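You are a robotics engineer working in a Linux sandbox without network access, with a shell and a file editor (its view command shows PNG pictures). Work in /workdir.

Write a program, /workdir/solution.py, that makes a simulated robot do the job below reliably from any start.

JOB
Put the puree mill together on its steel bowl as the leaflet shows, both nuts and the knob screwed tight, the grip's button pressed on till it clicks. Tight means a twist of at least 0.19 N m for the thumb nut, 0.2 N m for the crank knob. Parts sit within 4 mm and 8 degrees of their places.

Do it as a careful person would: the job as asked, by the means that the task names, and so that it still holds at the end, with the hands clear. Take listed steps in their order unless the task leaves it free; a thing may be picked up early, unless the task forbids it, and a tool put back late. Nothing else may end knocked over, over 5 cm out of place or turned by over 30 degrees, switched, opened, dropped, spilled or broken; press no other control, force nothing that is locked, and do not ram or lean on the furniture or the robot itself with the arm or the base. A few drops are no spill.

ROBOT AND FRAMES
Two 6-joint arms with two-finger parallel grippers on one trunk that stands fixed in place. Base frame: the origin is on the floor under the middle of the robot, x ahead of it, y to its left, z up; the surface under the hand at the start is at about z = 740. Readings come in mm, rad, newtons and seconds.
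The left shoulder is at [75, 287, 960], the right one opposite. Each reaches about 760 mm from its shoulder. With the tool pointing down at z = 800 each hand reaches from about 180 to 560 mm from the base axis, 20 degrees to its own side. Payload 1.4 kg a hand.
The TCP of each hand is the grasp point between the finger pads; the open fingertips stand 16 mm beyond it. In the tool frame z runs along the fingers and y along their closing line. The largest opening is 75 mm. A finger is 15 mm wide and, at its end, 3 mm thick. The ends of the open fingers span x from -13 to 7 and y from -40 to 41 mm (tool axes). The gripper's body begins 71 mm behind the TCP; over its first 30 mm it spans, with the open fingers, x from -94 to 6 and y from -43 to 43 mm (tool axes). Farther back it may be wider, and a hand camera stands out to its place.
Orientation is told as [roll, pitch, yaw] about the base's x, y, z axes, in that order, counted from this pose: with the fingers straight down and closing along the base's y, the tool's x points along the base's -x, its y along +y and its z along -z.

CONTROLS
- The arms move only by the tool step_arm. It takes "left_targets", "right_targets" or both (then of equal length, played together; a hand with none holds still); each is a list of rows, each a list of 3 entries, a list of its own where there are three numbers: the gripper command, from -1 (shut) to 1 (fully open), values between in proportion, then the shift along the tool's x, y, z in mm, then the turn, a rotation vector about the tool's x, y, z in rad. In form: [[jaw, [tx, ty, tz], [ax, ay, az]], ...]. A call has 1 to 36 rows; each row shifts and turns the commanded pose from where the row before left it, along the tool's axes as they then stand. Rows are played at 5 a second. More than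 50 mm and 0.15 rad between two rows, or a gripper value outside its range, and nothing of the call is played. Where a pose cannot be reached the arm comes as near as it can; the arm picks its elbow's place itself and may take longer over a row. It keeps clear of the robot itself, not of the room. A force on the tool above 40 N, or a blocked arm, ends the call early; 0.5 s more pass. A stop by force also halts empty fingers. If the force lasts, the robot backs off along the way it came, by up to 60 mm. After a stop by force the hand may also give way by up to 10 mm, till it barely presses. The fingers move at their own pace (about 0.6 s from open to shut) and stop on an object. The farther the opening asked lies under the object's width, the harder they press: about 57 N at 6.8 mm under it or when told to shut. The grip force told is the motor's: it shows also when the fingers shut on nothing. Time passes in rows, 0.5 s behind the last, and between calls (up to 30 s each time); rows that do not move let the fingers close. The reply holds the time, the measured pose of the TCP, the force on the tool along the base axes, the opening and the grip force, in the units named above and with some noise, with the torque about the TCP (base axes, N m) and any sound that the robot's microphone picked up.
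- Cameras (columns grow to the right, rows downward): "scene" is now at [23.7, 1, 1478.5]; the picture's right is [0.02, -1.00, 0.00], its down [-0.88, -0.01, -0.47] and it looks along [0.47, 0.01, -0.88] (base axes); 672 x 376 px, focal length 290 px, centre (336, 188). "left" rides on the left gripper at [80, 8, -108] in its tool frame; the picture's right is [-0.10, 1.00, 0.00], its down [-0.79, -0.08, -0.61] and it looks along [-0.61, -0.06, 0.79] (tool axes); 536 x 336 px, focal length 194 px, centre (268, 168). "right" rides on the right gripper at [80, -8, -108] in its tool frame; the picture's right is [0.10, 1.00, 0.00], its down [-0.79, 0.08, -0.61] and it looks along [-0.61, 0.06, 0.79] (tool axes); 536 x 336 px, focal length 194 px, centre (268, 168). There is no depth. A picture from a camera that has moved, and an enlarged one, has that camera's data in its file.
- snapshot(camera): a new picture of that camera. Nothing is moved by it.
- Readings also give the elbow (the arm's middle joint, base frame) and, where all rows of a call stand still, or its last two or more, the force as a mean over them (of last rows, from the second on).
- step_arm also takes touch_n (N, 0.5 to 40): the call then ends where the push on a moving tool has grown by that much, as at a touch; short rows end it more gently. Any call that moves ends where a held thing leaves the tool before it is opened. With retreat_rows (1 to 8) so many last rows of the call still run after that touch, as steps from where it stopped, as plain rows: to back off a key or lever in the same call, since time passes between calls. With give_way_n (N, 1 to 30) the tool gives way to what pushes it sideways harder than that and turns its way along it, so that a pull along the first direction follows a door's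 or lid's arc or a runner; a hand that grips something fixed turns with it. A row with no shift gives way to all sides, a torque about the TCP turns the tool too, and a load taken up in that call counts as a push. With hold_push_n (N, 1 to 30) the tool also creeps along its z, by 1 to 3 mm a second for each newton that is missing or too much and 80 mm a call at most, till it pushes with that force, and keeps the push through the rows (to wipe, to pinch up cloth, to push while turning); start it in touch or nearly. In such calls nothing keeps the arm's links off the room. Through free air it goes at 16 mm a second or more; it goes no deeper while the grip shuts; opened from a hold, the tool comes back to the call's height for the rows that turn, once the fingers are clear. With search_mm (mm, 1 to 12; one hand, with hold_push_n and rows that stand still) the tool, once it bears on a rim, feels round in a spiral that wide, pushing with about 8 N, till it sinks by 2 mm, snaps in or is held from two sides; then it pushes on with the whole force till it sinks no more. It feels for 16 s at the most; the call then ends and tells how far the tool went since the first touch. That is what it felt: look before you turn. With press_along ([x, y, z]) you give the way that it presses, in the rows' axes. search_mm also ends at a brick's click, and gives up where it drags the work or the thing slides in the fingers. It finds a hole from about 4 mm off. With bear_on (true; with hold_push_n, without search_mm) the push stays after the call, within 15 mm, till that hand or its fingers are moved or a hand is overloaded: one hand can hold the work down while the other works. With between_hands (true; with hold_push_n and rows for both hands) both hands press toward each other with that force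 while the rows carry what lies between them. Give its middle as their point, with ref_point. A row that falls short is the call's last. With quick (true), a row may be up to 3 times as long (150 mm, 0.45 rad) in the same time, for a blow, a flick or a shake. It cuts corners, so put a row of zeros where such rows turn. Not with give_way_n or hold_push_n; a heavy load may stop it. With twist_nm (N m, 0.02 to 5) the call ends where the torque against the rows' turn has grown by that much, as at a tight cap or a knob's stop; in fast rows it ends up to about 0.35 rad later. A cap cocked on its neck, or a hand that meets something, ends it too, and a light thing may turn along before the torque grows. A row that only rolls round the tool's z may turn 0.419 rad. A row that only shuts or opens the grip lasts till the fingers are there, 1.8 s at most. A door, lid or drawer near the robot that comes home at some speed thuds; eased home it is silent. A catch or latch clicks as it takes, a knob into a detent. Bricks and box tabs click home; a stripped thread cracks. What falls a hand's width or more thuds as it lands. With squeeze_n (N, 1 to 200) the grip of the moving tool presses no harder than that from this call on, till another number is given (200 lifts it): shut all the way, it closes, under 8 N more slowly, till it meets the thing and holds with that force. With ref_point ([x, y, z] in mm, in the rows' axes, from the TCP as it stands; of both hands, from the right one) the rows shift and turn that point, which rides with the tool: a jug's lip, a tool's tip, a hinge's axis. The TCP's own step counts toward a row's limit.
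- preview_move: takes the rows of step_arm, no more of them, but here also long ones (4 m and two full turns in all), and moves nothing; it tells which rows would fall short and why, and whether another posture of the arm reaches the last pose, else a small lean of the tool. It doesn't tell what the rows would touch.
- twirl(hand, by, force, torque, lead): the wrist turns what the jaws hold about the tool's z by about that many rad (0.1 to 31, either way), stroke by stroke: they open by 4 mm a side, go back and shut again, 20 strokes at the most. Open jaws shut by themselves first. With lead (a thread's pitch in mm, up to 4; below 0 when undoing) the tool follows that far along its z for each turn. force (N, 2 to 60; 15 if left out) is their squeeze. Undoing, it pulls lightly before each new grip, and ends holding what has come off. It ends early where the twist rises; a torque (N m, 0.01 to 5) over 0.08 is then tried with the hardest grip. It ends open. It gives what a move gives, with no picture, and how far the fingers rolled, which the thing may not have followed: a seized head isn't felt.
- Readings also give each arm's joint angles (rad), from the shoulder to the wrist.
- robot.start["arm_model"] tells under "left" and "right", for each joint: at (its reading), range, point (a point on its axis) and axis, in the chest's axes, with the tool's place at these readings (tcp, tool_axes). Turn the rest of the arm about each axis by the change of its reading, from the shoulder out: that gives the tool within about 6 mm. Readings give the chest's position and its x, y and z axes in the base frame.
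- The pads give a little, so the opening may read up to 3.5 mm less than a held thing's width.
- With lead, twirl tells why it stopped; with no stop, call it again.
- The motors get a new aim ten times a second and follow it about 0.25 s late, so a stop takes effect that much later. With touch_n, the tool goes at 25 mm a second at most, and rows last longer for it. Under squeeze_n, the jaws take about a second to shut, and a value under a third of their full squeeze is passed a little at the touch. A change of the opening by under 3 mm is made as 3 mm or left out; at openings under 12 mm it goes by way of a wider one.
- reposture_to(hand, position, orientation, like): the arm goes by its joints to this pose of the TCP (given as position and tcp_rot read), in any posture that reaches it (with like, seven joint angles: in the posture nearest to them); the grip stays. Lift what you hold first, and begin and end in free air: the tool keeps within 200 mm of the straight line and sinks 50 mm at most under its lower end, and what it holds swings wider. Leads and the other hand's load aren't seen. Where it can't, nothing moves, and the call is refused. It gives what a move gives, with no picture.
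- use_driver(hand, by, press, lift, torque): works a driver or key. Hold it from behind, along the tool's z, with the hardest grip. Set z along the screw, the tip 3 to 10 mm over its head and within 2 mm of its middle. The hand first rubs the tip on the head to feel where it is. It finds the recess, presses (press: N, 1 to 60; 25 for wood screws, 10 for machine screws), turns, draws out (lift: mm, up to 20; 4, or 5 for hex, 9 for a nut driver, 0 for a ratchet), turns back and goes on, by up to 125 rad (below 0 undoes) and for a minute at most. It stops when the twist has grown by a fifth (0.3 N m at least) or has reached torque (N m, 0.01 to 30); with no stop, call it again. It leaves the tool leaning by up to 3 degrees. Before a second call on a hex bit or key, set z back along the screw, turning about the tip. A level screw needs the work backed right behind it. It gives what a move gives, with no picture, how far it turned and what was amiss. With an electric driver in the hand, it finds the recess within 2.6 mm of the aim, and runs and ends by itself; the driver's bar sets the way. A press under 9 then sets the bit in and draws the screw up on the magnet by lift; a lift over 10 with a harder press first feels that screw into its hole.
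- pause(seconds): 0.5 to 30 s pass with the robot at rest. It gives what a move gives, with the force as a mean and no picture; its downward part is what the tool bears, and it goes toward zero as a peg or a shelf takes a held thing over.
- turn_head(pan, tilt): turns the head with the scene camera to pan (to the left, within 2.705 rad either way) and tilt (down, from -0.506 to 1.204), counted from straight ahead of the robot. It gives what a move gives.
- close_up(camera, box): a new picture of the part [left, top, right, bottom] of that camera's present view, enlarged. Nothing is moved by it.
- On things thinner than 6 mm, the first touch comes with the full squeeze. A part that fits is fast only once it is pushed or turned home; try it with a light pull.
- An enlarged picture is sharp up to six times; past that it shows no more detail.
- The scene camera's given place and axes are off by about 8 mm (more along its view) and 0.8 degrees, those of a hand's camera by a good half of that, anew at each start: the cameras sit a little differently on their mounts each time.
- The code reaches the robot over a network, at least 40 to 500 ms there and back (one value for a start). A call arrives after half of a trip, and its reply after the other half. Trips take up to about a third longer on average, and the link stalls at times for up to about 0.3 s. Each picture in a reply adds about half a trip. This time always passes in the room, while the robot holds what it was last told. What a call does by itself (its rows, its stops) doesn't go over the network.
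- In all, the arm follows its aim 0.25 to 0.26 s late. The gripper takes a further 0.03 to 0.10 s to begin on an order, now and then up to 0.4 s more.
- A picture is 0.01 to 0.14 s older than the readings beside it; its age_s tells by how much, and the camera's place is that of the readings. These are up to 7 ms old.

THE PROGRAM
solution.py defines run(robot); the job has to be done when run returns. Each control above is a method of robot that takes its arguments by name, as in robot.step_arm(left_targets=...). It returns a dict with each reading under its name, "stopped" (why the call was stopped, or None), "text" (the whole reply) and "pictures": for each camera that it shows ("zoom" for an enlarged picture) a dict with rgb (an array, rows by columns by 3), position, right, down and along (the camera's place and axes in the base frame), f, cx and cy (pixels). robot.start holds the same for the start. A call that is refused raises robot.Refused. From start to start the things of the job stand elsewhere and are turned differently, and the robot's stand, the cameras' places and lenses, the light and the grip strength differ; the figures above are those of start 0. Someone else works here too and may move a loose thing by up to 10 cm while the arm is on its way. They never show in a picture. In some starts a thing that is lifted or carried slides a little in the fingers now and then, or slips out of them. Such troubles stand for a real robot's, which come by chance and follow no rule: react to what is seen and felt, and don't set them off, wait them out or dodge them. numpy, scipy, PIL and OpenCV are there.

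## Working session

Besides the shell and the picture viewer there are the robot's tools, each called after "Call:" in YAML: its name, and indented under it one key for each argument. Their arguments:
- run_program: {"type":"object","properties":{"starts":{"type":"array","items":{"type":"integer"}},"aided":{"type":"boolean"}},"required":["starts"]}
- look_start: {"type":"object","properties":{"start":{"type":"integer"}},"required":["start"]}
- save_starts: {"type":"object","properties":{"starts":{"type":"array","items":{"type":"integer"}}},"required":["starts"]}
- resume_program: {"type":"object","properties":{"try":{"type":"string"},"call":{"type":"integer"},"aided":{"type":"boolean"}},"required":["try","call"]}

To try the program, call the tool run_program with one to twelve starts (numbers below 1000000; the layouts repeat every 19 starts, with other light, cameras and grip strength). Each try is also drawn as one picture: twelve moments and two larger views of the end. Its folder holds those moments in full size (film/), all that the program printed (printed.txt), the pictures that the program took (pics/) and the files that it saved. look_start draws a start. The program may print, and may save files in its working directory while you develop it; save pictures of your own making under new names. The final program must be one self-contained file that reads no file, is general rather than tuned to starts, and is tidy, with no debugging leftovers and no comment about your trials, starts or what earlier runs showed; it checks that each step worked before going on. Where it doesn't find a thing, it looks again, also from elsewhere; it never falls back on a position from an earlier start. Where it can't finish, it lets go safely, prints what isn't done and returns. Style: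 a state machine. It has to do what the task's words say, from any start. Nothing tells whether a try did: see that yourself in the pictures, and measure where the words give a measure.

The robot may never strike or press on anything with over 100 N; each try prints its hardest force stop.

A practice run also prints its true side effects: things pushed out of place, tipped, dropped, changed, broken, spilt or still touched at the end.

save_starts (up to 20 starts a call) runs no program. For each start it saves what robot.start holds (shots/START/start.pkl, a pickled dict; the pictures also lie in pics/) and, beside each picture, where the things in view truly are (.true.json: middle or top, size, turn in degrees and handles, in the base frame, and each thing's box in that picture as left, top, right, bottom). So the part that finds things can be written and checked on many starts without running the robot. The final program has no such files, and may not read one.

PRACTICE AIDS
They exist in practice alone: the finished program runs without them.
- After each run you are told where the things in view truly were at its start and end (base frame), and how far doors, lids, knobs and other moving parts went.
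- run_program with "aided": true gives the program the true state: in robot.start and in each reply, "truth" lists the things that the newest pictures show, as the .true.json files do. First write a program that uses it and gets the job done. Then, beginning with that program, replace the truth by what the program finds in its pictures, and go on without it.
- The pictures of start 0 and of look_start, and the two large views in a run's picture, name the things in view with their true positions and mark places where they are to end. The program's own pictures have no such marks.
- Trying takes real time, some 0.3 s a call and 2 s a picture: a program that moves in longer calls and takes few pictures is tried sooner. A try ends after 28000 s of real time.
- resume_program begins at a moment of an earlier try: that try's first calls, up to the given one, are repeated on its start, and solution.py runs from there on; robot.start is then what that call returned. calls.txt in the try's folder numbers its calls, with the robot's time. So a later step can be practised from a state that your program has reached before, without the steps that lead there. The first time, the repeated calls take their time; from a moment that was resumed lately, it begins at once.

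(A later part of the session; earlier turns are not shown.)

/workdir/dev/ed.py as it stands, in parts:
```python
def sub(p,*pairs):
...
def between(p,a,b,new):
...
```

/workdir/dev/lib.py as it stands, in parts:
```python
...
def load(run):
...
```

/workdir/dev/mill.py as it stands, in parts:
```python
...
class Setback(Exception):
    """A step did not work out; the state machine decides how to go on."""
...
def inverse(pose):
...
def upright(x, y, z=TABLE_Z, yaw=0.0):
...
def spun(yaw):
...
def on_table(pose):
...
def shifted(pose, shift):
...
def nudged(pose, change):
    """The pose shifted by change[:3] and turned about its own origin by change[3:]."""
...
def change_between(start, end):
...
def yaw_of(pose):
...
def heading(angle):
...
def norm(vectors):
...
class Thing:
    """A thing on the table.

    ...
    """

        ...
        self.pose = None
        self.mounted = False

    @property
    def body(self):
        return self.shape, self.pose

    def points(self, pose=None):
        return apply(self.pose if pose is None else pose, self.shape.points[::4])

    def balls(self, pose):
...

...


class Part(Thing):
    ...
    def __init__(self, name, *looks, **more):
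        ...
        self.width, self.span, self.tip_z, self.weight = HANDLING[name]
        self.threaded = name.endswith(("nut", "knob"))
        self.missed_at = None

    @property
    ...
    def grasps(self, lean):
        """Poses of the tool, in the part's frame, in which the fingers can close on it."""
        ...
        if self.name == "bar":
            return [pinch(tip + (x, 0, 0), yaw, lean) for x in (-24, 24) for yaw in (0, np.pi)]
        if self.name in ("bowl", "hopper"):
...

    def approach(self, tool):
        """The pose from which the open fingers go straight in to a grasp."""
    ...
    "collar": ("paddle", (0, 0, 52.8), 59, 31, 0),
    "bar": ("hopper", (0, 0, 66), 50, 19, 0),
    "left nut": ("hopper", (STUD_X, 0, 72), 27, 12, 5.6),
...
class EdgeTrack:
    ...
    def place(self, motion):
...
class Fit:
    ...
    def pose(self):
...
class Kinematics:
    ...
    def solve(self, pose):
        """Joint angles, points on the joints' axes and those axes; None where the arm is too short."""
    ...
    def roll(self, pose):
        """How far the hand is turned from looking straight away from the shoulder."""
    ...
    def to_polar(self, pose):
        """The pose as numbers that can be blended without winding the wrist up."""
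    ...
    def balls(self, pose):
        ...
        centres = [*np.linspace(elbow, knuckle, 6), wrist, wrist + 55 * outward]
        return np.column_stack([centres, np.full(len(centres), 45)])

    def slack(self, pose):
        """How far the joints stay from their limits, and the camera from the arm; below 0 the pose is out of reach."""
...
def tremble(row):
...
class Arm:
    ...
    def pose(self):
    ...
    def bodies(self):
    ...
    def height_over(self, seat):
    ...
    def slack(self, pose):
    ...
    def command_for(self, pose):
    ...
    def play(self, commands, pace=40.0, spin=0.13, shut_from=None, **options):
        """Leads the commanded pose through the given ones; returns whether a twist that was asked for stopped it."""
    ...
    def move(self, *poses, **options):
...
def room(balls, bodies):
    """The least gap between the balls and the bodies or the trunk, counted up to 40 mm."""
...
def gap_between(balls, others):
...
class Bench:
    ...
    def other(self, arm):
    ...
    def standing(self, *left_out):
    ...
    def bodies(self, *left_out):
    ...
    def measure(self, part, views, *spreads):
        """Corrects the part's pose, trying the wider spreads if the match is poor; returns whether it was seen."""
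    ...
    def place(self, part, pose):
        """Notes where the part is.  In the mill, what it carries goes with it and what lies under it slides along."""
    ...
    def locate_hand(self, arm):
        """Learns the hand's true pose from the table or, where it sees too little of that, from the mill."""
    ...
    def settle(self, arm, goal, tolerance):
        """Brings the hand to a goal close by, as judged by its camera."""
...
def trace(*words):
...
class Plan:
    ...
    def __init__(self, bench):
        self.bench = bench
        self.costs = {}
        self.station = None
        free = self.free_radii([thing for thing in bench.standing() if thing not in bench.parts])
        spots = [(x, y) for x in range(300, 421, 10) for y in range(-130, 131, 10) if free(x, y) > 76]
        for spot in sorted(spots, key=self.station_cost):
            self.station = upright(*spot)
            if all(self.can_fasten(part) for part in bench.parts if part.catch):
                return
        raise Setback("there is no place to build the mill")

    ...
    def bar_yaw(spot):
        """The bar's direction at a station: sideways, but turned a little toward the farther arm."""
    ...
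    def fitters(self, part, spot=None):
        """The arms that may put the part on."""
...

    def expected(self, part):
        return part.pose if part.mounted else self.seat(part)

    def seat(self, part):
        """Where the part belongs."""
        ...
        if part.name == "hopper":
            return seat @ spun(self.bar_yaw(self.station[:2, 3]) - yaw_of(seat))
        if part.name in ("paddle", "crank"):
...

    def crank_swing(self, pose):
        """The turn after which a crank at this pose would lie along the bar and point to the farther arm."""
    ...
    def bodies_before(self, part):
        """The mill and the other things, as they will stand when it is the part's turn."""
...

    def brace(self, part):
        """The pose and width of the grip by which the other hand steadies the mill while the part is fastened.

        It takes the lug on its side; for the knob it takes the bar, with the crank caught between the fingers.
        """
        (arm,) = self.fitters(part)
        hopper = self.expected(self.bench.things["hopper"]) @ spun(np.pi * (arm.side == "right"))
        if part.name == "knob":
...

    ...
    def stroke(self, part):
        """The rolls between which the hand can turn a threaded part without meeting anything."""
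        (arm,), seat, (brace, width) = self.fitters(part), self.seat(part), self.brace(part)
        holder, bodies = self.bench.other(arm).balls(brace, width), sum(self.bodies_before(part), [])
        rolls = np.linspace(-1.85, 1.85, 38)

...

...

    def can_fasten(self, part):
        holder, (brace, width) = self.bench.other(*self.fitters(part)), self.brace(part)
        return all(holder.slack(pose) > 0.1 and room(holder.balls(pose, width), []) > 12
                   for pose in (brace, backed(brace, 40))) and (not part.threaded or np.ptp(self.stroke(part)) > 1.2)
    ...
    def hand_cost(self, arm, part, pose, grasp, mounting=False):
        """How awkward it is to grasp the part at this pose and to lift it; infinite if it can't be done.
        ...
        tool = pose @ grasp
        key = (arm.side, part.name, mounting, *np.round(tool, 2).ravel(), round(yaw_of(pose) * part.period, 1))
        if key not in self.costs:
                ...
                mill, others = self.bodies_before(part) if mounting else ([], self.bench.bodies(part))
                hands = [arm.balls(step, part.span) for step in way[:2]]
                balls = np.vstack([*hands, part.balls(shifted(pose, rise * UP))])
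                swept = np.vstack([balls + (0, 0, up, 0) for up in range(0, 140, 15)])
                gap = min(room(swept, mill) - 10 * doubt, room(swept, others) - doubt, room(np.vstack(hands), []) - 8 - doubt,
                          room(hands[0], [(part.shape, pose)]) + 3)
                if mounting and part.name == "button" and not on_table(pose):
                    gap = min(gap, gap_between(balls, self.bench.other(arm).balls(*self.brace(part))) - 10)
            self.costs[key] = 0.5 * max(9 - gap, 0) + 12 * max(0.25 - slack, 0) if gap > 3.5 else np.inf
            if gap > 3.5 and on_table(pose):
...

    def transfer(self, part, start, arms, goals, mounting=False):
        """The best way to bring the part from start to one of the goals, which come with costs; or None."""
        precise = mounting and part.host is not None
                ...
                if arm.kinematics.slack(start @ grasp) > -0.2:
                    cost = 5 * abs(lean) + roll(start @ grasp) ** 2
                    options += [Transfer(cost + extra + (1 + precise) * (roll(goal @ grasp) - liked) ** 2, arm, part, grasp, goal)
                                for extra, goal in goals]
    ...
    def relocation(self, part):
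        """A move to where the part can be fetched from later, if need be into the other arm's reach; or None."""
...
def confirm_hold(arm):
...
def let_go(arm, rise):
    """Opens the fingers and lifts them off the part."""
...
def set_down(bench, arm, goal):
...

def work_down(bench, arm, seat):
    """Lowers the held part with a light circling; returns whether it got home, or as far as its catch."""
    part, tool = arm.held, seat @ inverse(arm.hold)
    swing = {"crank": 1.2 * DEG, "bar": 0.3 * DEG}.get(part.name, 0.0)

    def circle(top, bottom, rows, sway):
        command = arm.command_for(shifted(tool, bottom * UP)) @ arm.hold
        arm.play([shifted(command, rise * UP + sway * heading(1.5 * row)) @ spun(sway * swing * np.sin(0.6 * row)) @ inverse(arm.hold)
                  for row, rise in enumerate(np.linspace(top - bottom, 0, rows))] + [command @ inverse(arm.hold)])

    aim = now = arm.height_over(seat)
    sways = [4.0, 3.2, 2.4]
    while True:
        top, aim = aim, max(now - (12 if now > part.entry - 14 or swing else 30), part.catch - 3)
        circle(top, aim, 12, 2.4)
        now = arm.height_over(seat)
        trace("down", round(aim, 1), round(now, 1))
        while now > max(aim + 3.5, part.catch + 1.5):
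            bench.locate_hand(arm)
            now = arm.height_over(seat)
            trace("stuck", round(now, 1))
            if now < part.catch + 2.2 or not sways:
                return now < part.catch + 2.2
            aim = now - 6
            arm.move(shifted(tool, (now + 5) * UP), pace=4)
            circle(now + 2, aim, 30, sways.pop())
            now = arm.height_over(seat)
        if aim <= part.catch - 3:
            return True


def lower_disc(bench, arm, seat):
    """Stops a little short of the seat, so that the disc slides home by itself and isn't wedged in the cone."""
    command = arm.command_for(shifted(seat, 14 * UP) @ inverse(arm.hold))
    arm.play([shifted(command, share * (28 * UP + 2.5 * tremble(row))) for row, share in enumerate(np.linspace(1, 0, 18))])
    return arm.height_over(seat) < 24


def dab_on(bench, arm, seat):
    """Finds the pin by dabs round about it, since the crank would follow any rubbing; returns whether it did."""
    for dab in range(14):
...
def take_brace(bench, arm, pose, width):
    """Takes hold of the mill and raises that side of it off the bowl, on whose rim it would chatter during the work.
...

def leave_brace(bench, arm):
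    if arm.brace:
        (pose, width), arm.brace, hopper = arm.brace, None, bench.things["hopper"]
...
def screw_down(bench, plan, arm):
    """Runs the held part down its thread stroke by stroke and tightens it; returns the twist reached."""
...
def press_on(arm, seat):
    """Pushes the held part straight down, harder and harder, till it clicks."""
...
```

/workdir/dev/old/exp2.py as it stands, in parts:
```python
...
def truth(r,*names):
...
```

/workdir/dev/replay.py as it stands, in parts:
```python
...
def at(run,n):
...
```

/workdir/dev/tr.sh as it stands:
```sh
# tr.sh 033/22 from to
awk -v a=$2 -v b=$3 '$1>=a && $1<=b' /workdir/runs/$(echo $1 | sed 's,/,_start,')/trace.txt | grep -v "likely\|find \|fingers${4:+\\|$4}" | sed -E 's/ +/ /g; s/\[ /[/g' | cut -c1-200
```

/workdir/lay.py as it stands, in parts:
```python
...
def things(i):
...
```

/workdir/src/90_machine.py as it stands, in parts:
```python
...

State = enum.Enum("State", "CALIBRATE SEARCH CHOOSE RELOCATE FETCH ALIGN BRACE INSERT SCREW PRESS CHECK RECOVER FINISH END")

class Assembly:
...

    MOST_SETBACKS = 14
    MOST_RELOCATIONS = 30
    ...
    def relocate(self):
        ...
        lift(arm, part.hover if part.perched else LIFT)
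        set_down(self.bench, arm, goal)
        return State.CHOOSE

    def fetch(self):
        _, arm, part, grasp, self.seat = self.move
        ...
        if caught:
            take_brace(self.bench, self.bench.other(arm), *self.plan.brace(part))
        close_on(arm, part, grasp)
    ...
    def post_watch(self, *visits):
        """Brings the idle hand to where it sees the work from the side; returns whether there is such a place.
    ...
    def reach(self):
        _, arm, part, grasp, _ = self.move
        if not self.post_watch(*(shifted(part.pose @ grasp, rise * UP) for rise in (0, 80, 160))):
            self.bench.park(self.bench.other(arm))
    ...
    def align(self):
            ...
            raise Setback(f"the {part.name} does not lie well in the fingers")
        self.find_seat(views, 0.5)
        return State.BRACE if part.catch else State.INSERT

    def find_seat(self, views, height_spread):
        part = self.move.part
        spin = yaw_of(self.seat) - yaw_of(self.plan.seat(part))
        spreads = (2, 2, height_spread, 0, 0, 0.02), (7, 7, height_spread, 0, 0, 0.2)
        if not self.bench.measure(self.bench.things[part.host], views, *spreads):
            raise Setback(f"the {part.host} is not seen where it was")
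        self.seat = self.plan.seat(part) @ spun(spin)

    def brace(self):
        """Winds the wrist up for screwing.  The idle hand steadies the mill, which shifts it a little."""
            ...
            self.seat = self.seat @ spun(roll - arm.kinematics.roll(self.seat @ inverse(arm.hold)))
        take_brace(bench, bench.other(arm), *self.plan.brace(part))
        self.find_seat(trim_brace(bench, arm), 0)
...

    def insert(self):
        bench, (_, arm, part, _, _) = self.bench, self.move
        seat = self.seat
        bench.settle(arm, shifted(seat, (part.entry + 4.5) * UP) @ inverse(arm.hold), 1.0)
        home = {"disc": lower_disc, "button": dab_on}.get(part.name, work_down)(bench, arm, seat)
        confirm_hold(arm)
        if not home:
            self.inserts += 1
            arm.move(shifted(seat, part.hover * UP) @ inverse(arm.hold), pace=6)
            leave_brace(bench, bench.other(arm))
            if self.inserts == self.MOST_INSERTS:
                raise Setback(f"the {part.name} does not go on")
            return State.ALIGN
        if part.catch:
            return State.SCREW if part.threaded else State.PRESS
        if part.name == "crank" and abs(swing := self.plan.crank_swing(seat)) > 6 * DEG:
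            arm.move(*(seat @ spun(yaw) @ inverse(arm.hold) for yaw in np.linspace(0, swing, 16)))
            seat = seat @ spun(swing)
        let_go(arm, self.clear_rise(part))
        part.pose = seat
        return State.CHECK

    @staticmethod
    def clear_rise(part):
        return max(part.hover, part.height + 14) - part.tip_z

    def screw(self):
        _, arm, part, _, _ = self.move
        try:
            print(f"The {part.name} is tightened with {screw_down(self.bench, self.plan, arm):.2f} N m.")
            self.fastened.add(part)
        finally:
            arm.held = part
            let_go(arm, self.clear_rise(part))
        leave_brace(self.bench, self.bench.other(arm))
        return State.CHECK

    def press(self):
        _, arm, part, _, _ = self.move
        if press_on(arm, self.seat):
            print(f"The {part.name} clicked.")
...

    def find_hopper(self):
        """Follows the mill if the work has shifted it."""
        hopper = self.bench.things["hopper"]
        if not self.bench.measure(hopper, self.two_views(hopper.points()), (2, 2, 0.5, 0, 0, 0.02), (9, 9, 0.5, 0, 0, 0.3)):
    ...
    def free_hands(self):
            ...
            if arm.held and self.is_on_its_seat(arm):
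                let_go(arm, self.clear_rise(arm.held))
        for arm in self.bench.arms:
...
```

```bash
cd /workdir/dev; grep "== FETCH\|== RELOCATE\|##" ../runs/048_start102/trace.txt | sed -E 's/ +/ /g' | cut -c1-170; cat > t1.py <<'E'
from replay import *
st,A=at('048/102',207)
b=A.bench;p=A.plan;part=b.things['paddle']
for t in b.standing(): print(t.name,t.pose[:3,3],round(yaw_of(t.pose)/DEG))
p.costs.clear()
print('station',p.station[:3,3],'seat yaw',yaw_of(p.seat(part))/DEG)
for arm in b.arms:
    m=p.transfer(part,part.pose,[arm],[(0,part.pose)])
    print(arm.side,m and (m.cost,arm.kinematics.to_polar(part.pose@m.grasp)))
    for lean in p.LEANS:
        print(round(lean/DEG),[(round(arm.kinematics.roll(part.pose@g),1),round(p.hand_cost(arm,part,part.pose,g),1)) for g in part.grasps(lean) if p.hand_cost(arm,part,part.pose,g)<np.inf],
          [(round(arm.kinematics.roll(part.pose@g),1),round(arm.kinematics.roll(p.seat(part)@g),1)) for g in part.grasps(lean) if p.hand_cost(arm,part,p.seat(part),g,True)<np.inf][::3])
print(p.relocation(part))
E
python3 t1.py 2>&1 | sed 's/np.float64//g' | cut -c1-420
```

```text
24 31 == RELOCATE right button 1.1 [436.81 0.82 759. 0.59 -0. 0. 0. ] [335.2 -0. 759. 0. 0. 0. 0. ]
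31 57 ## Setback: the button is not seen where it was.
40 71 == RELOCATE right button 1.7 [476.61 0.95 759. 0.98 -0. 0. -0. ] [335.2 -0. 759. 0. 0. 0. -0. ]
58 123 == RELOCATE right spring 1.2 [298.39 0.77 759. 0.12 -0. 0. 0. ] [353.09 -0.13 759. -0.4 0. 0. 0. ]
75 162 == RELOCATE left left nut 4.2 [261.59 -0.95 761.06 0.17 0. 0.42 0. ] [321.8 0.06 761.06 1.25 -0. 0.42 -0. ]
92 206 == RELOCATE right right nut 0.1 [330.31 0.61 760. -0.08 0. -0. 0. ] [323.33 0.14 760. -0.14 0. 0. 0. ]
108 248 == RELOCATE left knob 3.6 [608.15 -1.21 760.47 -0.36 0. -0.63 0. ] [379.08 0.16 760.47 -0.16 0. -0.63 0. ]
126 295 == FETCH right bowl 1.1 [506.57 0.72 799.65 -0.09 -0. -0.21 0. ] [405.36 1.02 799.65 0.02 -0. -0.21 0. ]
146 336 ## The bowl is in place.
146 336 == FETCH left hopper 0.3 [361.39 -0.4 799.12 -0.53 0.18 0. -0. ] [346.13 -0.95 859.12 -0.44 0.18 -0. 0. ]
176 420 ## The hopper is in place.
176 420 == FETCH right disc 1.1 [409.49 0.26 768.9 0.11 0. -0.21 0. ] [418.55 0.87 832.57 0.6 0. -0.21 0. ]
207 479 ## The disc is in place.
207 479 ## Setback: the paddle cannot be reached.
216 499 ## Setback: the paddle cannot be reached.
223 499 ## Setback: the paddle cannot be reached.
230 499 ## Setback: the paddle cannot be reached.
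leaflet [732.37  25.44 740.  ] 179
hopper [329.66  22.63 799.91] 69
bar [261.45 219.32 754.  ] 63
rest [261.44 219.33 740.  ] 63
bowl [329.    21.8  740.74] 15
disc [329.79  22.49 802.95] 54
paddle [ 220.69 -381.86  740.  ] 73
crank [ 222.95 -218.65  740.  ] 105
left nut [380. 315. 740.] 120
right nut [ 380. -255.  740.] -30
knob [440. 360. 740.] 90
collar [ 372.59 -398.19  740.  ] 0
grip [ 457.85 -316.03  740.  ] -9
button [ 395. -300.  740.] -120
spring [ 410. -345.  740.] -90
station [330.  20. 740.] seat yaw -20.570613139174366
left None
0 [] [((2.6), (0.4)), ((-2.9), (1.2)), ((-2.1), (2.0)), ((0.8), (-1.4)), ((1.6), (-0.6)), ((2.3), (0.2))]
12 [] [((2.6), (0.4)), ((-2.9), (1.2)), ((0.3), (-1.9)), ((1.0), (-1.1)), ((1.8), (-0.3))]
24 [] [((2.6), (0.4)), ((-2.9), (1.2)), ((0.5), (-1.7)), ((1.3), (-0.9)), ((2.1), (-0.1))]
-12 [] [((-2.9), (1.2)), ((-2.1), (2.0)), ((0.5), (-1.6))]
-24 [] [((-2.1), (2.0))]
36 [] [((2.6), (0.4)), ((-2.9), (1.2)), ((1.0), (-1.1)), ((1.8), (-0.4))]
46 [] [((2.6), (0.4)), ((1.0), (-1.1)), ((1.8), (-0.4))]
right None
0 [] [((1.7), (-1.2)), ((-2.4), (0.9)), ((-1.7), (1.6)), ((1.2), (-1.8))]
12 [] [((1.8), (-1.2)), ((2.5), (-0.4)), ((-3.0), (0.3)), ((-2.2), (1.1)), ((-1.4), (1.9))]
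24 [] [((1.8), (-1.2)), ((2.5), (-0.5)), ((-3.0), (0.3)), ((-2.2), (1.1)), ((1.5), (-1.5))]
-12 [] [((-1.6), (1.6)), ((1.2), (-1.8))]
-24 [] [((-1.6), (1.6)), ((0.9), (-2.0))]
36 [] [((1.8), (-1.2)), ((2.5), (-0.5)), ((-3.0), (0.3)), ((-2.2), (1.1))]
46 [] [((1.8), (-1.2)), ((3.1), (0.1)), ((-2.5), (0.9))]
None
```

```bash
cd /workdir/dev; cat > t1.py <<'E'
from replay import *
st,A=at('048/102',207)
b=A.bench;p=A.plan;part=b.things['paddle'];arm=b.arms[1]
print(pickle.load(open('lay26.pkl','rb'))[0]['paddle'][:3,3],arm.kinematics.base, A.robot.truth['paddle'][0]['centre'])
print(arm.kinematics.limits.T)
for lean in p.LEANS[[0,1,3,4]]:
  print('lean',round(lean/DEG))
  for g in part.grasps(lean):
    tool=part.pose@g;way=[tool,part.approach(tool),shifted(tool,25*UP)]
    s=[arm.slack(w) for w in way]
    if min(s)<-0.3: continue
    hands=[arm.balls(w,part.span) for w in way[:2]]
    balls=np.vstack([*hands,part.balls(shifted(part.pose,25*UP))]);swept=np.vstack([balls+(0,0,up,0) for up in range(0,140,15)])
    print(round(arm.kinematics.roll(tool),1),np.array(s),np.array([room(swept,b.bodies(part)),room(np.vstack(hands),[])-8,room(hands[0],[part.body])+3]),arm.kinematics.solve(way[1])[0])
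E
python3 t1.py 2>&1 | sed 's/np.float64//g' | cut -c1-220
```

```text
[ 231.08 -383.92  740.  ] [  59.8 -299.9    0. ] [222.0, -382.0, 788.0]
[[-2.58 -1.54  0.03 -1.54  0.03 -2.06]
 [ 3.02  2.06  3.05  1.54  3.11  2.06]]
lean 0
1.7 [0.35 0.51 0.41] [ 0.05 -1.07  9.93] [-0.23 -0.27  2.52  0.89  1.57 -1.5 ]
2.0 [0.26 0.26 0.26] [ 0.05 -1.82  9.18] [-0.23 -0.32  2.56  0.9   1.57 -1.76]
2.3 [-0.02 -0.02 -0.02] [ -8.25 -16.25  -5.25] [-0.25 -0.37  2.59  0.92  1.57 -2.05]
-2.4 [-0.13 -0.13 -0.13] [-15.75 -23.75 -12.75] [-0.66 -0.4   2.61  0.94  1.57  2.26]
-2.2 [0.17 0.17 0.17] [-15.75 -23.75 -12.75] [-0.7  -0.35  2.58  0.92  1.57  1.96]
-1.9 [0.31 0.45 0.37] [-15.75 -23.75 -12.75] [-0.72 -0.3   2.55  0.9   1.57  1.68]
-1.7 [0.35 0.51 0.41] [-15.75 -23.75 -12.75] [-0.71 -0.25  2.51  0.88  1.57  1.42]
-1.4 [0.39 0.55 0.45] [ -8.25 -16.25  -5.25] [-0.7  -0.2   2.47  0.87  1.57  1.17]
-1.1 [0.43 0.58 0.48] [ 0.05 -4.05  6.95] [-0.67 -0.16  2.44  0.86  1.57  0.94]
-0.9 [0.47 0.61 0.51] [ 0.05 -1.82  9.18] [-0.63 -0.12  2.41  0.85  1.57  0.71]
-0.6 [0.49 0.37 0.39] [0.05 1.01 9.54] [-0.59 -0.1   2.39  0.85  1.57  0.5 ]
-0.4 [0.31 0.16 0.18] [0.05 6.83 9.55] [-0.54 -0.08  2.37  0.85  1.57  0.28]
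-0.1 [0.23 0.08 0.09] [ 0.05 13.03 10.06] [-0.49 -0.07  2.37  0.85  1.57  0.07]
0.2 [0.29 0.16 0.17] [ 0.05 14.85 10.09] [-0.44 -0.07  2.37  0.85  1.57 -0.14]
0.4 [0.47 0.37 0.37] [ 0.05 27.09 10.09] [-0.39 -0.08  2.38  0.85  1.57 -0.35]
0.7 [0.49 0.63 0.54] [ 0.05 29.05  9.55] [-0.34 -0.1   2.4   0.85  1.57 -0.56]
1.0 [0.46 0.61 0.51] [ 0.05 18.09  9.54] [-0.3  -0.13  2.42  0.85  1.57 -0.78]
1.2 [0.43 0.58 0.48] [0.05 8.99 9.55] [-0.26 -0.17  2.45  0.86  1.57 -1.01]
1.5 [0.39 0.55 0.44] [ 0.05  2.37 10.02] [-0.24 -0.22  2.49  0.87  1.57 -1.25]
lean 12
1.8 [0.3  0.23 0.3 ] [ 0.05 -5.54  5.46] [-0.51 -0.25  2.48  0.95  1.37 -1.79]
2.0 [ 0.04 -0.04  0.04] [ 0.05 -2.56  8.44] [-0.51 -0.22  2.46  1.    1.38 -2.05]
2.3 [-0.23 -0.29 -0.23] [ 0.05 -7.37  3.63] [-0.5  -0.2   2.45  1.03  1.41 -2.31]
-2.2 [-0.05 -0.11 -0.05] [ -5.48 -13.48  -2.48] [-0.44 -0.21  2.45  1.02  1.74  2.23]
-1.9 [0.22 0.15 0.22] [ -5.48 -13.48  -2.48] [-0.43 -0.23  2.47  0.98  1.76  1.97]
-1.7 [0.36 0.41 0.42] [ -4.25 -12.25  -1.25] [-0.43 -0.26  2.49  0.94  1.78  1.7 ]
-1.4 [0.35 0.51 0.41] [-1.54 -9.54  1.46] [-0.43 -0.28  2.51  0.89  1.78  1.44]
-1.1 [0.34 0.5  0.4 ] [ 0.05 -2.11  8.89] [-0.43 -0.31  2.52  0.84  1.76  1.17]
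-0.9 [0.34 0.48 0.4 ] [ 0.05 -4.8   6.2 ] [-0.44 -0.33  2.54  0.8   1.74  0.9 ]
-0.6 [0.33 0.22 0.37] [ 0.05 -4.8   6.2 ] [-0.45 -0.35  2.55  0.77  1.69  0.63]
-0.4 [ 0.29 -0.17  0.08] [ 0.05 -4.56  8.91] [-0.46 -0.36  2.56  0.75  1.65  0.36]
0.2 [ 0.24 -0.22  0.04] [-12.2  -20.2    2.76] [-0.48 -0.37  2.57  0.74  1.53 -0.18]
0.4 [0.34 0.15 0.3 ] [ 0.05 11.22  9.69] [-0.49 -0.36  2.56  0.75  1.48 -0.44]
0.7 [0.34 0.49 0.4 ] [ 0.05 13.    9.47] [-0.5  -0.35  2.55  0.78  1.43 -0.71]
1.0 [0.35 0.5  0.41] [0.05 4.98 9.69] [-0.5  -0.33  2.54  0.82  1.4  -0.98]
1.2 [0.36 0.52 0.42] [ 0.05 -1.47  9.53] [-0.51 -0.3   2.52  0.86  1.37 -1.25]
1.5 [0.37 0.49 0.43] [ 0.05 -4.8   6.2 ] [-0.51 -0.27  2.5   0.91  1.36 -1.52]
lean -12
1.7 [0.37 0.53 0.41] [0.05 2.52 9.89] [ 0.04 -0.17  2.5   0.88  1.77 -1.23]
2.0 [0.28 0.44 0.33] [ 0.05 -1.82  9.18] [ 0.07 -0.29  2.59  0.86  1.78 -1.46]
2.3 [0.19 0.31 0.2 ] [-17.46 -25.46 -14.46] [ 0.06 -0.44  2.68  0.87  1.78 -1.73]
2.5 [-0.13 -0.02 -0.13] [-28.45 -36.45 -25.45] [ 0.   -0.59  2.75  0.89  1.76 -2.06]
-2.7 [-0.27 -0.17 -0.27] [-31.64 -39.64 -28.64] [-0.86 -0.7   2.79  0.91  1.42  2.33]
-2.4 [0.1 0.2 0.1] [-31.64 -39.64 -28.64] [-0.97 -0.54  2.73  0.88  1.38  1.95]
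-2.2 [0.21 0.38 0.27] [-31.64 -39.64 -28.64] [-1.01 -0.39  2.65  0.86  1.36  1.64]
-1.9 [0.3  0.46 0.35] [-29.82 -37.83 -26.82] [-1.   -0.25  2.57  0.87  1.36  1.39]
-1.6 [0.39 0.55 0.44] [-19.97 -27.97 -16.97] [-0.97 -0.14  2.48  0.88  1.38  1.16]
-1.4 [0.47 0.63 0.51] [ -8.72 -16.72  -5.72] [-0.91 -0.04  2.39  0.91  1.4   0.95]
-1.1 [0.55 0.64 0.59] [ 0.05 -4.06  6.94] [-0.84  0.04  2.31  0.94  1.43  0.76]
-0.9 [0.61 0.61 0.65] [0.05 1.1  9.47] [-0.76  0.1   2.25  0.97  1.46  0.58]
-0.6 [0.59 0.59 0.53] [0.05 7.09 9.28] [-0.68  0.15  2.19  0.99  1.49  0.4 ]
-0.3 [0.48 0.5  0.42] [ 0.05 15.69  9.47] [-0.59  0.18  2.16  1.01  1.52  0.23]
-0.1 [0.45 0.48 0.38] [ 0.05 26.31  9.89] [-0.5   0.19  2.14  1.01  1.56  0.06]
0.2 [0.5  0.52 0.43] [ 0.05 32.    9.89] [-0.41  0.19  2.15  1.01  1.59 -0.11]
0.4 [0.62 0.58 0.56] [ 0.05 32.    9.89] [-0.32  0.17  2.17  1.    1.63 -0.28]
0.7 [0.65 0.6  0.68] [ 0.05 32.    9.47] [-0.24  0.14  2.21  0.98  1.66 -0.45]
0.9 [0.59 0.62 0.63] [ 0.05 29.6   9.12] [-0.16  0.09  2.27  0.96  1.7  -0.63]
1.2 [0.53 0.64 0.57] [ 0.05 18.54  9.47] [-0.08  0.02  2.34  0.93  1.72 -0.82]
1.5 [0.45 0.61 0.49] [0.05 9.3  9.89] [-0.01 -0.07  2.42  0.9   1.75 -1.01]
lean -24
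1.7 [0.42 0.59 0.45] [0.05 6.26 9.69] [ 0.25  0.01  2.44  0.92  1.92 -0.98]
2.0 [0.29 0.46 0.33] [ 0.05 -1.07  9.69] [ 0.34 -0.14  2.57  0.87  1.96 -1.16]
2.2 [0.15 0.33 0.2 ] [-19.9 -27.9 -16.9] [ 0.4  -0.33  2.71  0.85  1.98 -1.38]
2.5 [0.02 0.22 0.08] [-40.76 -48.76 -37.76] [ 0.42 -0.6   2.83  0.88  1.99 -1.65]
-2.7 [-0.06  0.16 -0.03] [-50.74 -58.74 -47.74] [-1.31 -0.83  2.9   0.94  1.17  1.9 ]
-2.4 [0.06 0.25 0.12] [-50.74 -58.74 -47.74] [-1.36 -0.5   2.79  0.86  1.15  1.55]
-2.2 [0.2  0.37 0.24] [-46.96 -54.96 -43.96] [-1.33 -0.27  2.67  0.85  1.16  1.31]
-1.9 [0.33 0.5  0.37] [-34.05 -42.05 -31.05] [-1.25 -0.09  2.53  0.88  1.19  1.1 ]
-1.6 [0.46 0.63 0.49] [-22.13 -30.13 -19.13] [-1.17  0.06  2.4   0.94  1.23  0.92]
-1.4 [0.57 0.57 0.6 ] [-10.96 -18.96  -7.96] [-1.07  0.17  2.27  1.    1.27  0.76]
-1.1 [0.68 0.52 0.7 ] [ 0.05 -4.06  6.94] [-0.96  0.26  2.15  1.06  1.32  0.61]
-0.9 [0.76 0.47 0.67] [0.05 3.93 9.69] [-0.85  0.34  2.06  1.12  1.38  0.46]
-0.6 [0.72 0.43 0.62] [ 0.05 13.03  9.69] [-0.74  0.39  1.98  1.16  1.43  0.32]
-0.3 [0.69 0.4  0.59] [ 0.05 24.34  9.69] [-0.62  0.43  1.93  1.2   1.49  0.18]
-0.1 [0.67 0.38 0.58] [ 0.05 32.    9.69] [-0.51  0.45  1.9   1.21  1.55  0.05]
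0.2 [0.67 0.39 0.58] [ 0.05 32.    9.69] [-0.4   0.44  1.91  1.21  1.61 -0.09]
0.4 [0.7  0.41 0.6 ] [ 0.05 32.    9.69] [-0.28  0.42  1.94  1.19  1.67 -0.22]
0.7 [0.74 0.44 0.64] [ 0.05 32.    9.69] [-0.17  0.38  2.    1.15  1.73 -0.36]
0.9 [0.74 0.48 0.69] [ 0.05 32.    9.69] [-0.06  0.32  2.09  1.1   1.78 -0.5 ]
1.2 [0.65 0.54 0.67] [ 0.05 27.86  9.69] [ 0.05  0.24  2.19  1.04  1.83 -0.65]
1.5 [0.54 0.6  0.57] [ 0.05 16.06  9.69] [ 0.16  0.14  2.31  0.98  1.88 -0.81]
```

```bash
cd /workdir; sed -n 1,128p src/10_geometry.py; cat dev/ed.py; cat dev/kicks.py; for s in 96 98 99; do grep -h "grips.* 30 \|grips.* 26 " runs/048_start$s/trace.txt | tail -12 | awk '{printf "%s/%s ",$6,$7}'; echo; done
```

```text
"""Assembles the puree mill on its bowl.

The scene camera maps the table's speckle; each picture of a hand camera is
matched to that map, which tells where the hand truly is.  Parts are located by
fitting the edges of their shapes to the pictures.  Lengths are in mm, angles
in rad, and poses are 4 x 4 matrices in the frame of the table map.
"""
import collections
import enum
import functools
import itertools

import cv2
import numpy as np
from scipy import ndimage
from scipy.optimize import least_squares
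from scipy.spatial.distance import cdist
from scipy.spatial.transform import Rotation

TABLE_Z = 740.0
UP = np.array([0.0, 0.0, 1.0])
DEG = np.pi / 180
TOOL_DOWN = np.diag([-1.0, 1.0, -1.0])
FULL_OPENING = 75.0
SIDES = {"left": 1, "right": -1}


class Setback(Exception):
    """A step did not work out; the state machine decides how to go on."""


# ---------------------------------------------------------------- geometry

def frame(rotation=np.eye(3), position=(0, 0, 0)):
    pose = np.eye(4)
    pose[:3, :3] = rotation
    pose[:3, 3] = position
    return pose


def turn(rotvec):
    return cv2.Rodrigues(np.asarray(rotvec, float))[0]


def rotvec_of(rotation):
    return Rotation.from_matrix(rotation).as_rotvec()


def inverse(pose):
    return frame(pose[:3, :3].T, -pose[:3, :3].T @ pose[:3, 3])


def apply(pose, points):
    return np.asarray(points, float) @ pose[:3, :3].T + pose[:3, 3]


def upright(x, y, z=TABLE_Z, yaw=0.0):
    return frame(turn(UP * yaw), (x, y, z))


def spun(yaw):
    return frame(turn(UP * yaw))


def on_table(pose):
    return pose[2, 3] < TABLE_Z + 40


def tool_pose(position, yaw=0.0, lean=0.0):
    """Fingers down, the camera looking toward yaw; lean swings the fingers that way."""
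    return frame(turn(UP * yaw) @ turn([0, -lean, 0]) @ TOOL_DOWN, position)


def shifted(pose, shift):
    return frame(pose[:3, :3], pose[:3, 3] + shift)


def backed(tool, distance):
    """The tool's pose drawn back along its fingers."""
    return shifted(tool, -distance * tool[:3, 2])


def nudged(pose, change):
    """The pose shifted by change[:3] and turned about its own origin by change[3:]."""
    return frame(turn(change[3:]) @ pose[:3, :3], pose[:3, 3] + change[:3])


def change_between(start, end):
    return np.r_[end[:3, 3] - start[:3, 3], rotvec_of(end[:3, :3] @ start[:3, :3].T)]


def yaw_of(pose):
    return np.arctan2(pose[1, 0] - pose[0, 1], pose[0, 0] + pose[1, 1])


def tilt_of(pose):
    return np.arccos(np.clip(pose[2, 2], -1, 1))


def bearing(vector):
    return np.arctan2(vector[1], vector[0])


def heading(angle):
    return np.array([np.cos(angle), np.sin(angle), 0.0])


def wrapped(angle, period=2 * np.pi):
    return (angle + period / 2) % period - period / 2


def norm(vectors):
    return np.linalg.norm(vectors, axis=-1)


def unit(vectors):
    return vectors / np.maximum(norm(vectors), 1e-9)[..., None]


def blurred(image, sigma):
    return cv2.GaussianBlur(image, (0, 0), sigma)


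def peak_offset(before, at, after):
    """Where a parabola through three samples peaks, counted from the middle one."""
    return 0.5 * (before - after) / np.minimum(before - 2 * at + after, -1e-9)


def sub(p,*pairs):
    import glob
    p=glob.glob('/workdir/src/%s*'%p)[0];s=open(p).read()
    for a,b in pairs:
        assert s.count(a)==1,(p,a,s.count(a))
        s=s.replace(a,b)
    open(p,'w').write(s)
def between(p,a,b,new):
    import glob
    p=glob.glob('/workdir/src/%s*'%p)[0];s=open(p).read()
    assert s.count(a)==1,(a,s.count(a));i=s.index(a);j=s.index(b,i+1) if b else len(s)
    open(p,'w').write(s[:i]+new+s[j:])
"""kicks.py run/start... : jumps of the bowl and hopper once the bowl is placed"""
import pickle,sys,glob,numpy as np
for a in sys.argv[1:]:
  for d in sorted(glob.glob('/workdir/runs/'+a.replace('/','_start')+'*')):
    L=pickle.load(open(d+'/log.pkl','rb'));st={};since={}
    for l in open(d+'/trace.txt'):
        w=l.split()
        if len(w)>3 and w[2]=='==': st[int(w[0])]=' '.join(w[3:4]+w[5:7]).split(' [')[0]
        if 'is in place' in l: since['mill '+w[4]]=int(w[0])
    last={};out=[]
    for n,name,k,r in L:
        o=[]
        for t in r.get('truth') or []:
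            if t['name'] in('mill bowl','mill hopper'):
                v=np.array([*t['centre'],t['yaw'],t['tilt']]);c=v-last.get(t['name'],v);last[t['name']]=v
                if np.abs(c).max()>1 and n>since.get(t['name'],9999): o.append(t['name'][5]+str(c.astype(int).tolist()).replace(' ',''))
        if o: out.append(f"{n} {st[max(x for x in st if x<n)]} "+' '.join(o))
    print(d[14:],'; '.join(out))
26/24.5 30/29.4 26/24.5 26/24.3 26/24.3 30/29.4 26/24.3 30/28.1 30/28.1 26/24.9 30/28.1 30/29.4 
26/24.8 30/29.6 26/24.8 26/24.5 26/24.5 30/29.6 26/24.5 30/28.6 30/28.6 26/24.8 30/28.6 30/29.6 
26/24.7 30/29.6 26/24.7 26/24.3 26/23.9 30/29.6 26/23.9 30/28.9 30/28.9 26/25.1 30/28.9 30/29.6 
```

```bash
cd /workdir; python3 dev/kicks.py 048/98 048/96 | cut -c1-1800
```

```text
048_start98 371 BRACE left nut b[0,-4,0,0,0] h[-1,-2,3,0,2]; 442 SCREW left nut h[1,-2,-3,0,-2]; 477 BRACE right nut b[-4,5,0,0,0] h[-3,6,4,1,2]; 551 SCREW right nut h[0,1,-3,0,-3]; 622 BRACE knob b[-5,6,0,0,0] h[-3,6,3,1,2]; 920 BRACE button b[-1,-3,0,0,0] h[0,-2,2,-1,2]; 936 PRESS button h[0,-1,-2,0,-2]
048_start96 218 INSERT paddle h[-1,-1,0,2,0]; 342 BRACE left nut b[0,-3,0,1,0] h[0,-2,4,0,2]; 417 SCREW left nut h[0,-1,-3,0,-3]; 451 BRACE right nut b[-5,6,0,0,0] h[-4,6,3,1,2]; 523 SCREW right nut h[-1,1,-2,0,-2]; 588 BRACE knob b[-5,8,0,0,0] h[-4,7,3,1,2]; 835 BRACE button b[-1,-2,0,0,0] h[0,-3,2,-1,2]; 851 PRESS button h[0,-1,-2,0,-2]
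```

```bash
cd /workdir; n=$(grep -m1 "ALIGN.*hopper" runs/048_start103/trace.txt | cut -d' ' -f1); sh dev/tr.sh 048/103 $((n-12)) $((n+24)) 'look'; cat dev/calls.py; python3 dev/calls.py 048/103 $((n+8)) $((n+18)) 2>&1 | cut -c1-260
```

```text
161 330 measure bowl True [(0.56, 1297)] [1.68 -1.19 0. 0. 0. -0. ] [341.68 -81.19 740. ] 30.0 T[342.0, -80.0] z[740.0, 814.0] yaw120.0 tilt0
161 330 check bowl [1.68 -1.19 0. ] 0.0 30.0
161 330 ## The bowl is in place.
161 330 == CHOOSE
161 330 == FETCH left hopper 1.7 [448.24 -0.19 799.12 -1.26 0.18 0. 0. ] [438.98 -1.07 859.12 -0.35 0.18 0. 0. ]
167 346 measure hopper True [(0.73, 1115)] [0.02 0.1 0. -0. -0. -0.08] [569.67 217.8 740. ] 97.0 T[575.0, 214.0] z[740.0, 824.0] yaw-84.0 tilt0
169 352 settle [0.87 1.25 -0.09 -0. -0. 0. ]
170 354 grips left True 4.5 4.8 56.7
171 356 == ALIGN left hopper
172 363 grips left True 4.5 4.8 57.3
176 363 hold hopper True [(0.62, 1582)] [-1.25 -0.58 -0.14 0.03 0.18 0.93] [339.58 -82.1 830.27] 99.6 T[340.0, -81.0] z[829.0, 916.0] yaw-82.0 tilt1
176 363 measure bowl True [(0.58, 697)] [0.21 0.13 -0.2 -0. -0. -0. ] [341.89 -81.06 739.8 ] 30.0 T[342.0, -80.0] z[740.0, 814.0] yaw120.0 tilt0
176 363 == INSERT left hopper
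178 370 settle [-0.83 0.39 -1.42 0. -0. -0. ]
180 375 settle [-0.41 0.04 0.72 0. -0. -0. ]
181 378 down 7.3 8.7
182 382 down -3 -0.0
182 382 grips left True 4.5 4.8 57.3
185 385 == CHECK left hopper
189 385 measure hopper False [(0.09, 1865), (0.1, 1855)] [0. 0. 0. 0. 0. 0.] [341.89 -81.06 799.8 ] 98.7 T[339.0, -54.0] z[749.0, 949.0] yaw-64.0 tilt31
189 385 ## Setback: the hopper is not on the mill.
189 385 == RECOVER
"""calls.py 028/25 a b"""
import pickle,sys,glob,numpy as np
np.set_printoptions(precision=2,suppress=True,linewidth=200)
d=glob.glob('/workdir/runs/'+sys.argv[1].replace('/','_start'))[0];L=pickle.load(open(d+'/log.pkl','rb'))
for n,name,k,r in L:
    if int(sys.argv[2])<=n<=int(sys.argv[3]) and name=='step_arm':
        h='left' if 'left_targets' in k else 'right';rows=k[h+'_targets']
        print(n,r['time'],h[0],len(rows),'jaw %.0f'%((rows[-1][0]+1)*37.5),np.array(r[h+'_position']),np.array(r[h+'_tcp_rot']),'F',np.array(r[h+'_ft_force']),'T',np.array(r[h+'_wrist_torque']),r[h+'_gripper_width'],r[h+'_gripper_force'],r.get('heard') or '',(r['stopped'] or '')[:70])
179 374.8 l 18 jaw 0 [264.9 -97.3 881.5] [ 0.18 -0.08 -1.45] F [ 0.9 -0.1 -1.9] T [ 0.    0.09 -0.02] 4.8 57.3  
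181 378.4 l 13 jaw 0 [265.5 -96.8 870.8] [ 0.18 -0.08 -1.45] F [-1.1  1.7 -1.8] T [ 0.    0.1  -0.02] 4.8 56.6  
182 381.6 l 13 jaw 0 [266.1 -96.3 862. ] [ 0.18 -0.08 -1.45] F [-0.8  2.2 -2.6] T [-0.02  0.11 -0.02] 4.8 57.3  
183 382.6 l 2 jaw 0 [265.3 -96.9 862.3] [ 0.18 -0.09 -1.45] F [ 1.6 -7.9  1.9] T [ 0.18  0.13 -0.01] 4.8 57.0  
184 383.6 l 1 jaw 26 [266.  -93.9 862.4] [ 0.19 -0.08 -1.45] F [-0.1 -1.6  0.8] T [ 0.06 -0.01  0.02] 25.9 0.1  
185 385.3 l 5 jaw 26 [266.3 -93.7 911.9] [ 0.18 -0.07 -1.45] F [-0.4  1.6 -1.7] T [-0.04 -0.05 -0.03] 25.9 0.0  
```

```bash
cd /workdir; cp -r src dev/src_048; cd dev; cat > e1.py <<'E'
from ed import *
sub('10',('''def backed(tool, distance):
    """The tool's pose drawn back along its fingers."""
    return shifted(tool, -distance * tool[:3, 2])
''','''def over(seat, height):
    return shifted(seat, height * seat[:3, 2])


def backed(tool, distance):
    """The tool's pose drawn back along its fingers."""
    return over(tool, -distance)
'''))
sub('35',('''        self.threaded = name.endswith(("nut", "knob"))
''','''        self.threaded = name.endswith(("nut", "knob"))
        self.braced = self.catch > 0 or name in ("paddle", "spring", "collar", "bar")
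'''),('"bar": ("hopper", (0, 0, 66), 50, 19, 0)','"bar": ("hopper", (0, 0, 66), 50, 22, 0)'),
('for x in (-24, 24) for yaw','for x in (-28, 28) for yaw'))
sub('50',('''        return np.column_stack([centres, np.full(len(centres), 45)])''','''        return np.column_stack([centres, (90, 90, 70, 50, 45, 45, 45, 45)])'''))
sub('70',('''        self.costs = {}
        self.station = None
''','''        self.costs = {}
        self.shunned = []
        self.station = None
'''),
('''            if all(self.can_fasten(part) for part in bench.parts if part.catch):
''','''            if all(self.can_fasten(part, arm) for part in bench.parts if part.braced for arm in self.fitters(part)):
'''),
('''    def brace(self, part):
        """The pose and width of the grip by which the other hand steadies the mill while the part is fastened.
''','''    def brace(self, part, arm):
        """The pose and width of the grip by which the other hand steadies the mill while the arm puts the part on.
'''),
('''        (arm,) = self.fitters(part)
        hopper =''','''        hopper ='''),
('''        (arm,), seat, (brace, width) = self.fitters(part), self.seat(part), self.brace(part)
        holder, bodies = self.bench.other(arm).balls(brace, width), sum(self.bodies_before(part), [])
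''','''        (arm,), seat = self.fitters(part), self.seat(part)
        holder, bodies = self.bench.other(arm).balls(*self.brace(part, arm)), sum(self.bodies_before(part), [])
'''),
('''    def can_fasten(self, part):
        holder, (brace, width) = self.bench.other(*self.fitters(part)), self.brace(part)
''','''    def can_fasten(self, part, arm):
        holder, (brace, width) = self.bench.other(arm), self.brace(part, arm)
'''),
('''        key = (arm.side, part.name, mounting, *np''','''        key = (arm.side, part.name, mounting, pose is part.pose, *np'''),
('''                hands = [arm.balls(step, part.span) for step in way[:2]]
                balls = np.vstack([*hands, part.balls(shifted(pose, rise * UP))])
                swept = np.vstack([balls + (0, 0, up, 0) for up in range(0, 140, 15)])
                gap = min(room(swept, mill) - 10 * doubt, room(swept, others) - doubt, room(np.vstack(hands), []) - 8 - doubt,
                          room(hands[0], [(part.shape, pose)]) + 3)
                if mounting and part.name == "button" and not on_table(pose):
                    gap = min(gap, gap_between(balls, self.bench.other(arm).balls(*self.brace(part))) - 10)
''','''                hands = np.vstack([arm.balls(step, part.span) for step in way[:2]])
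                balls = hands if pose is part.pose else np.vstack([hands, part.balls(shifted(pose, rise * UP))])
                swept = np.vstack([balls + (0, 0, up, 0) for up in range(0, 140, 15)])
                gap = min(room(swept, mill) - 10 * doubt, room(swept, others) - doubt, room(hands, []) - 8 - doubt,
                          room(arm.balls(tool, part.span), [(part.shape, pose)]) + 3)
                if mounting and part.braced and not part.threaded and not on_table(pose):
                    holder = self.bench.other(arm).balls(*self.brace(part, arm))
                    gap = min(gap, gap_between(np.vstack([hands, arm.balls(way[2], part.span)]), holder) - 10)
'''),
('''                    cost = 5 * abs(lean) + roll(start @ grasp) ** 2
''','''                    cost = 5 * abs(lean) + roll(start @ grasp) ** 2 + self.mistrust(arm, part, start @ grasp)
'''),
('''    def transfer(self, part, start, arms, goals, mounting=False):
''','''    def mistrust(self, arm, part, tool):
        """The cost of grasping much as on an attempt that failed."""
        return sum(1.5 * np.exp(-4 * np.sum((tool - other)[:3, :3] ** 2)) for *who, other in self.shunned if who == [arm, part])

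    def transfer(self, part, start, arms, goals, mounting=False):
'''))
between('80','def work_down','def dab_on','''def work_down(bench, arm, seat):
    """Lowers the held part with a light circling; returns whether it got home, or as far as its catch."""
    part = arm.held
    swing = {"crank": 1.2 * DEG, "bar": 0.3 * DEG}.get(part.name, 0.0)

    def circle(top, bottom, rows, sway):
        command = arm.command_for(over(seat, bottom) @ inverse(arm.hold)) @ arm.hold
        arm.play([shifted(command, rise * seat[:3, 2] + sway * heading(1.5 * row)) @ spun(sway * swing * np.sin(0.6 * row))
                  @ inverse(arm.hold) for row, rise in enumerate(np.linspace(top - bottom, 0, rows))]
                 + [command @ inverse(arm.hold)])

    aim = now = arm.height_over(seat)
    sways = [4.0, 3.2, 2.4]
    while True:
        top, aim = aim, max(now - (12 if now > part.entry - 14 or swing else 30), part.catch - 3)
        circle(top, aim, 12, 2.4)
        now = arm.height_over(seat)
        trace("down", round(aim, 1), round(now, 1))
        while now > max(aim + 3.5, part.catch + 1.5):
            bench.locate_hand(arm)
            now = arm.height_over(seat)
            trace("stuck", round(now, 1))
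            if now < part.catch + 2.2 or not sways:
                return now < part.catch + 2.2
            aim = now - 6
            arm.move(over(seat, now + 5) @ inverse(arm.hold), pace=4)
            circle(now + 2, aim, 30, sways.pop())
            now = arm.height_over(seat)
        if aim <= part.catch - 3:
            return True


def lower_short(bench, arm, seat):
    """Stops a little short of the seat, so that the part slides home by itself and isn't wedged in the cone."""
    entry = arm.held.entry
    command = arm.command_for(over(seat, 0.38 * entry) @ inverse(arm.hold))
    way = (arm.height_over(seat) - 0.38 * entry) * UP
    arm.play([shifted(command, share * (way + 2.5 * tremble(row))) for row, share in enumerate(np.linspace(1, 0, 18))])
    return arm.height_over(seat) < 0.7 * entry


''')
sub('80',('''def leave_brace(bench, arm):
''','''def steer(bench, arm, home):
    """Slides the mill, which the arm holds, back toward its place if the work has drawn it away."""
    hopper, before = bench.things["hopper"], arm.pose
    level = upright(*hopper.pose[:2, 3], home[2, 3], yaw_of(hopper.pose))
    change = change_between(level, home)
    if (astray := norm(change * (1, 1, 0, 0, 0, 90))) > 9:
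        goal = nudged(level, change * min(15 / astray, 1)) @ inverse(level) @ before
        command = nudged(arm.command, change_between(before, goal))
        arm.play([shifted(command, (2 - row / 4) * tremble(row)) for row in range(9)], pace=4)
        bench.place(hopper, arm.pose @ inverse(before) @ hopper.pose)
        trace("steer", change, change_between(before, arm.pose))


def leave_brace(bench, arm):
'''))
sub('90',('INSERT SCREW PRESS CHECK','INSERT SCREW PRESS RELEASE CHECK'),('MOST_SETBACKS = 14','MOST_SETBACKS = 30'),
('''            take_brace(self.bench, self.bench.other(arm), *self.plan.brace(part))''','''            take_brace(self.bench, self.bench.other(arm), *self.plan.brace(part, arm))'''),
('''        if not self.post_watch(*(shifted''','''        self.plan.shunned.append((arm, part, part.pose @ grasp))
        if not self.post_watch(*(shifted'''),
('''        set_down(self.bench, arm, goal)
        return State.CHOOSE
''','''        set_down(self.bench, arm, goal)
        self.plan.shunned.pop()
        return State.CHOOSE
'''),
('''        self.find_seat(views, 0.5)
        return State.BRACE if part.catch else State.INSERT
''','''        if not self.find_seat(views, 0.5):
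            raise Setback(f"the {part.host} is not seen where it was")
        return State.BRACE if part.braced else State.INSERT
'''),
('''        part = self.move.part
        spin =''','''        """Corrects the seat by a look at what the part is to sit on; returns whether that was seen."""
        part = self.move.part
        spin ='''),
('''        if not self.bench.measure(self.bench.things[part.host], views, *spreads):
            raise Setback(f"the {part.host} is not seen where it was")
        self.seat = self.plan.seat(part) @ spun(spin)
''','''        seen = self.bench.measure(self.bench.things[part.host], views, *spreads)
        self.seat = self.plan.seat(part) @ spun(spin)
        return seen
'''),
('''        take_brace(bench, bench.other(arm), *self.plan.brace(part))''','''        take_brace(bench, bench.other(arm), *self.plan.brace(part, arm))'''),
)
between('90','    def insert(self):','    def find_hopper','''    def insert(self):
        bench, (_, arm, part, _, _), seat = self.bench, self.move, self.seat
        bench.settle(arm, over(seat, part.entry + 4.5) @ inverse(arm.hold), 1.0)
        home = {"hopper": lower_short, "disc": lower_short, "button": dab_on}.get(part.name, work_down)(bench, arm, seat)
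        confirm_hold(arm)
        if not home:
            self.inserts += 1
            arm.move(over(seat, part.hover) @ inverse(arm.hold), pace=6)
            leave_brace(bench, bench.other(arm))
            if self.inserts == self.MOST_INSERTS:
                raise Setback(f"the {part.name} does not go on")
            return State.ALIGN
        if part.catch:
            return State.SCREW if part.threaded else State.PRESS
        if part.name == "crank" and abs(swing := self.plan.crank_swing(seat)) > 6 * DEG:
            arm.move(*(seat @ spun(yaw) @ inverse(arm.hold) for yaw in np.linspace(0, swing, 16)))
            self.seat = seat @ spun(swing)
        return State.RELEASE

    def screw(self):
        _, arm, part, _, _ = self.move
        try:
            print(f"The {part.name} is tightened with {screw_down(self.bench, self.plan, arm):.2f} N m.")
            self.fastened.add(part)
        finally:
            arm.held = part
            let_go(arm, part.clear_rise)
        return State.RELEASE

    def press(self):
        _, arm, part, _, _ = self.move
        if press_on(arm, self.seat):
            print(f"The {part.name} clicked.")
            self.fastened.add(part)
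        return State.RELEASE

    def release(self):
        bench, (_, arm, part, _, _) = self.bench, self.move
        if arm.held:
            let_go(arm, part.clear_rise)
            part.pose = self.seat
        if (holder := bench.other(arm)).brace:
            steer(bench, holder, self.plan.home)
            leave_brace(bench, holder)
        return State.CHECK

''')
sub('90',('let_go(arm, self.clear_rise(arm.held))','let_go(arm, arm.held.clear_rise)'))
sub('35',('''        self.missed_at = None
''','''        self.clear_rise = max(self.hover, self.height + 14) - self.tip_z
        self.missed_at = None
'''))
sub('70',('''    def expected(self, part):
''','''    @property
    def home(self):
        """Where the hopper is meant to stay."""
        return self.station @ spun(self.bar_yaw(self.station[:2, 3]))

    def expected(self, part):
'''),('''            return seat @ spun(self.bar_yaw(self.station[:2, 3]) - yaw_of(seat))''','''            return seat @ spun(yaw_of(self.home) - yaw_of(seat))'''))
E
python3 e1.py; grep -n "spin" ../src/90_machine.py
```

```text
140:        spin = yaw_of(self.seat) - yaw_of(self.plan.seat(part))
143:        self.seat = self.plan.seat(part) @ spun(spin)
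```

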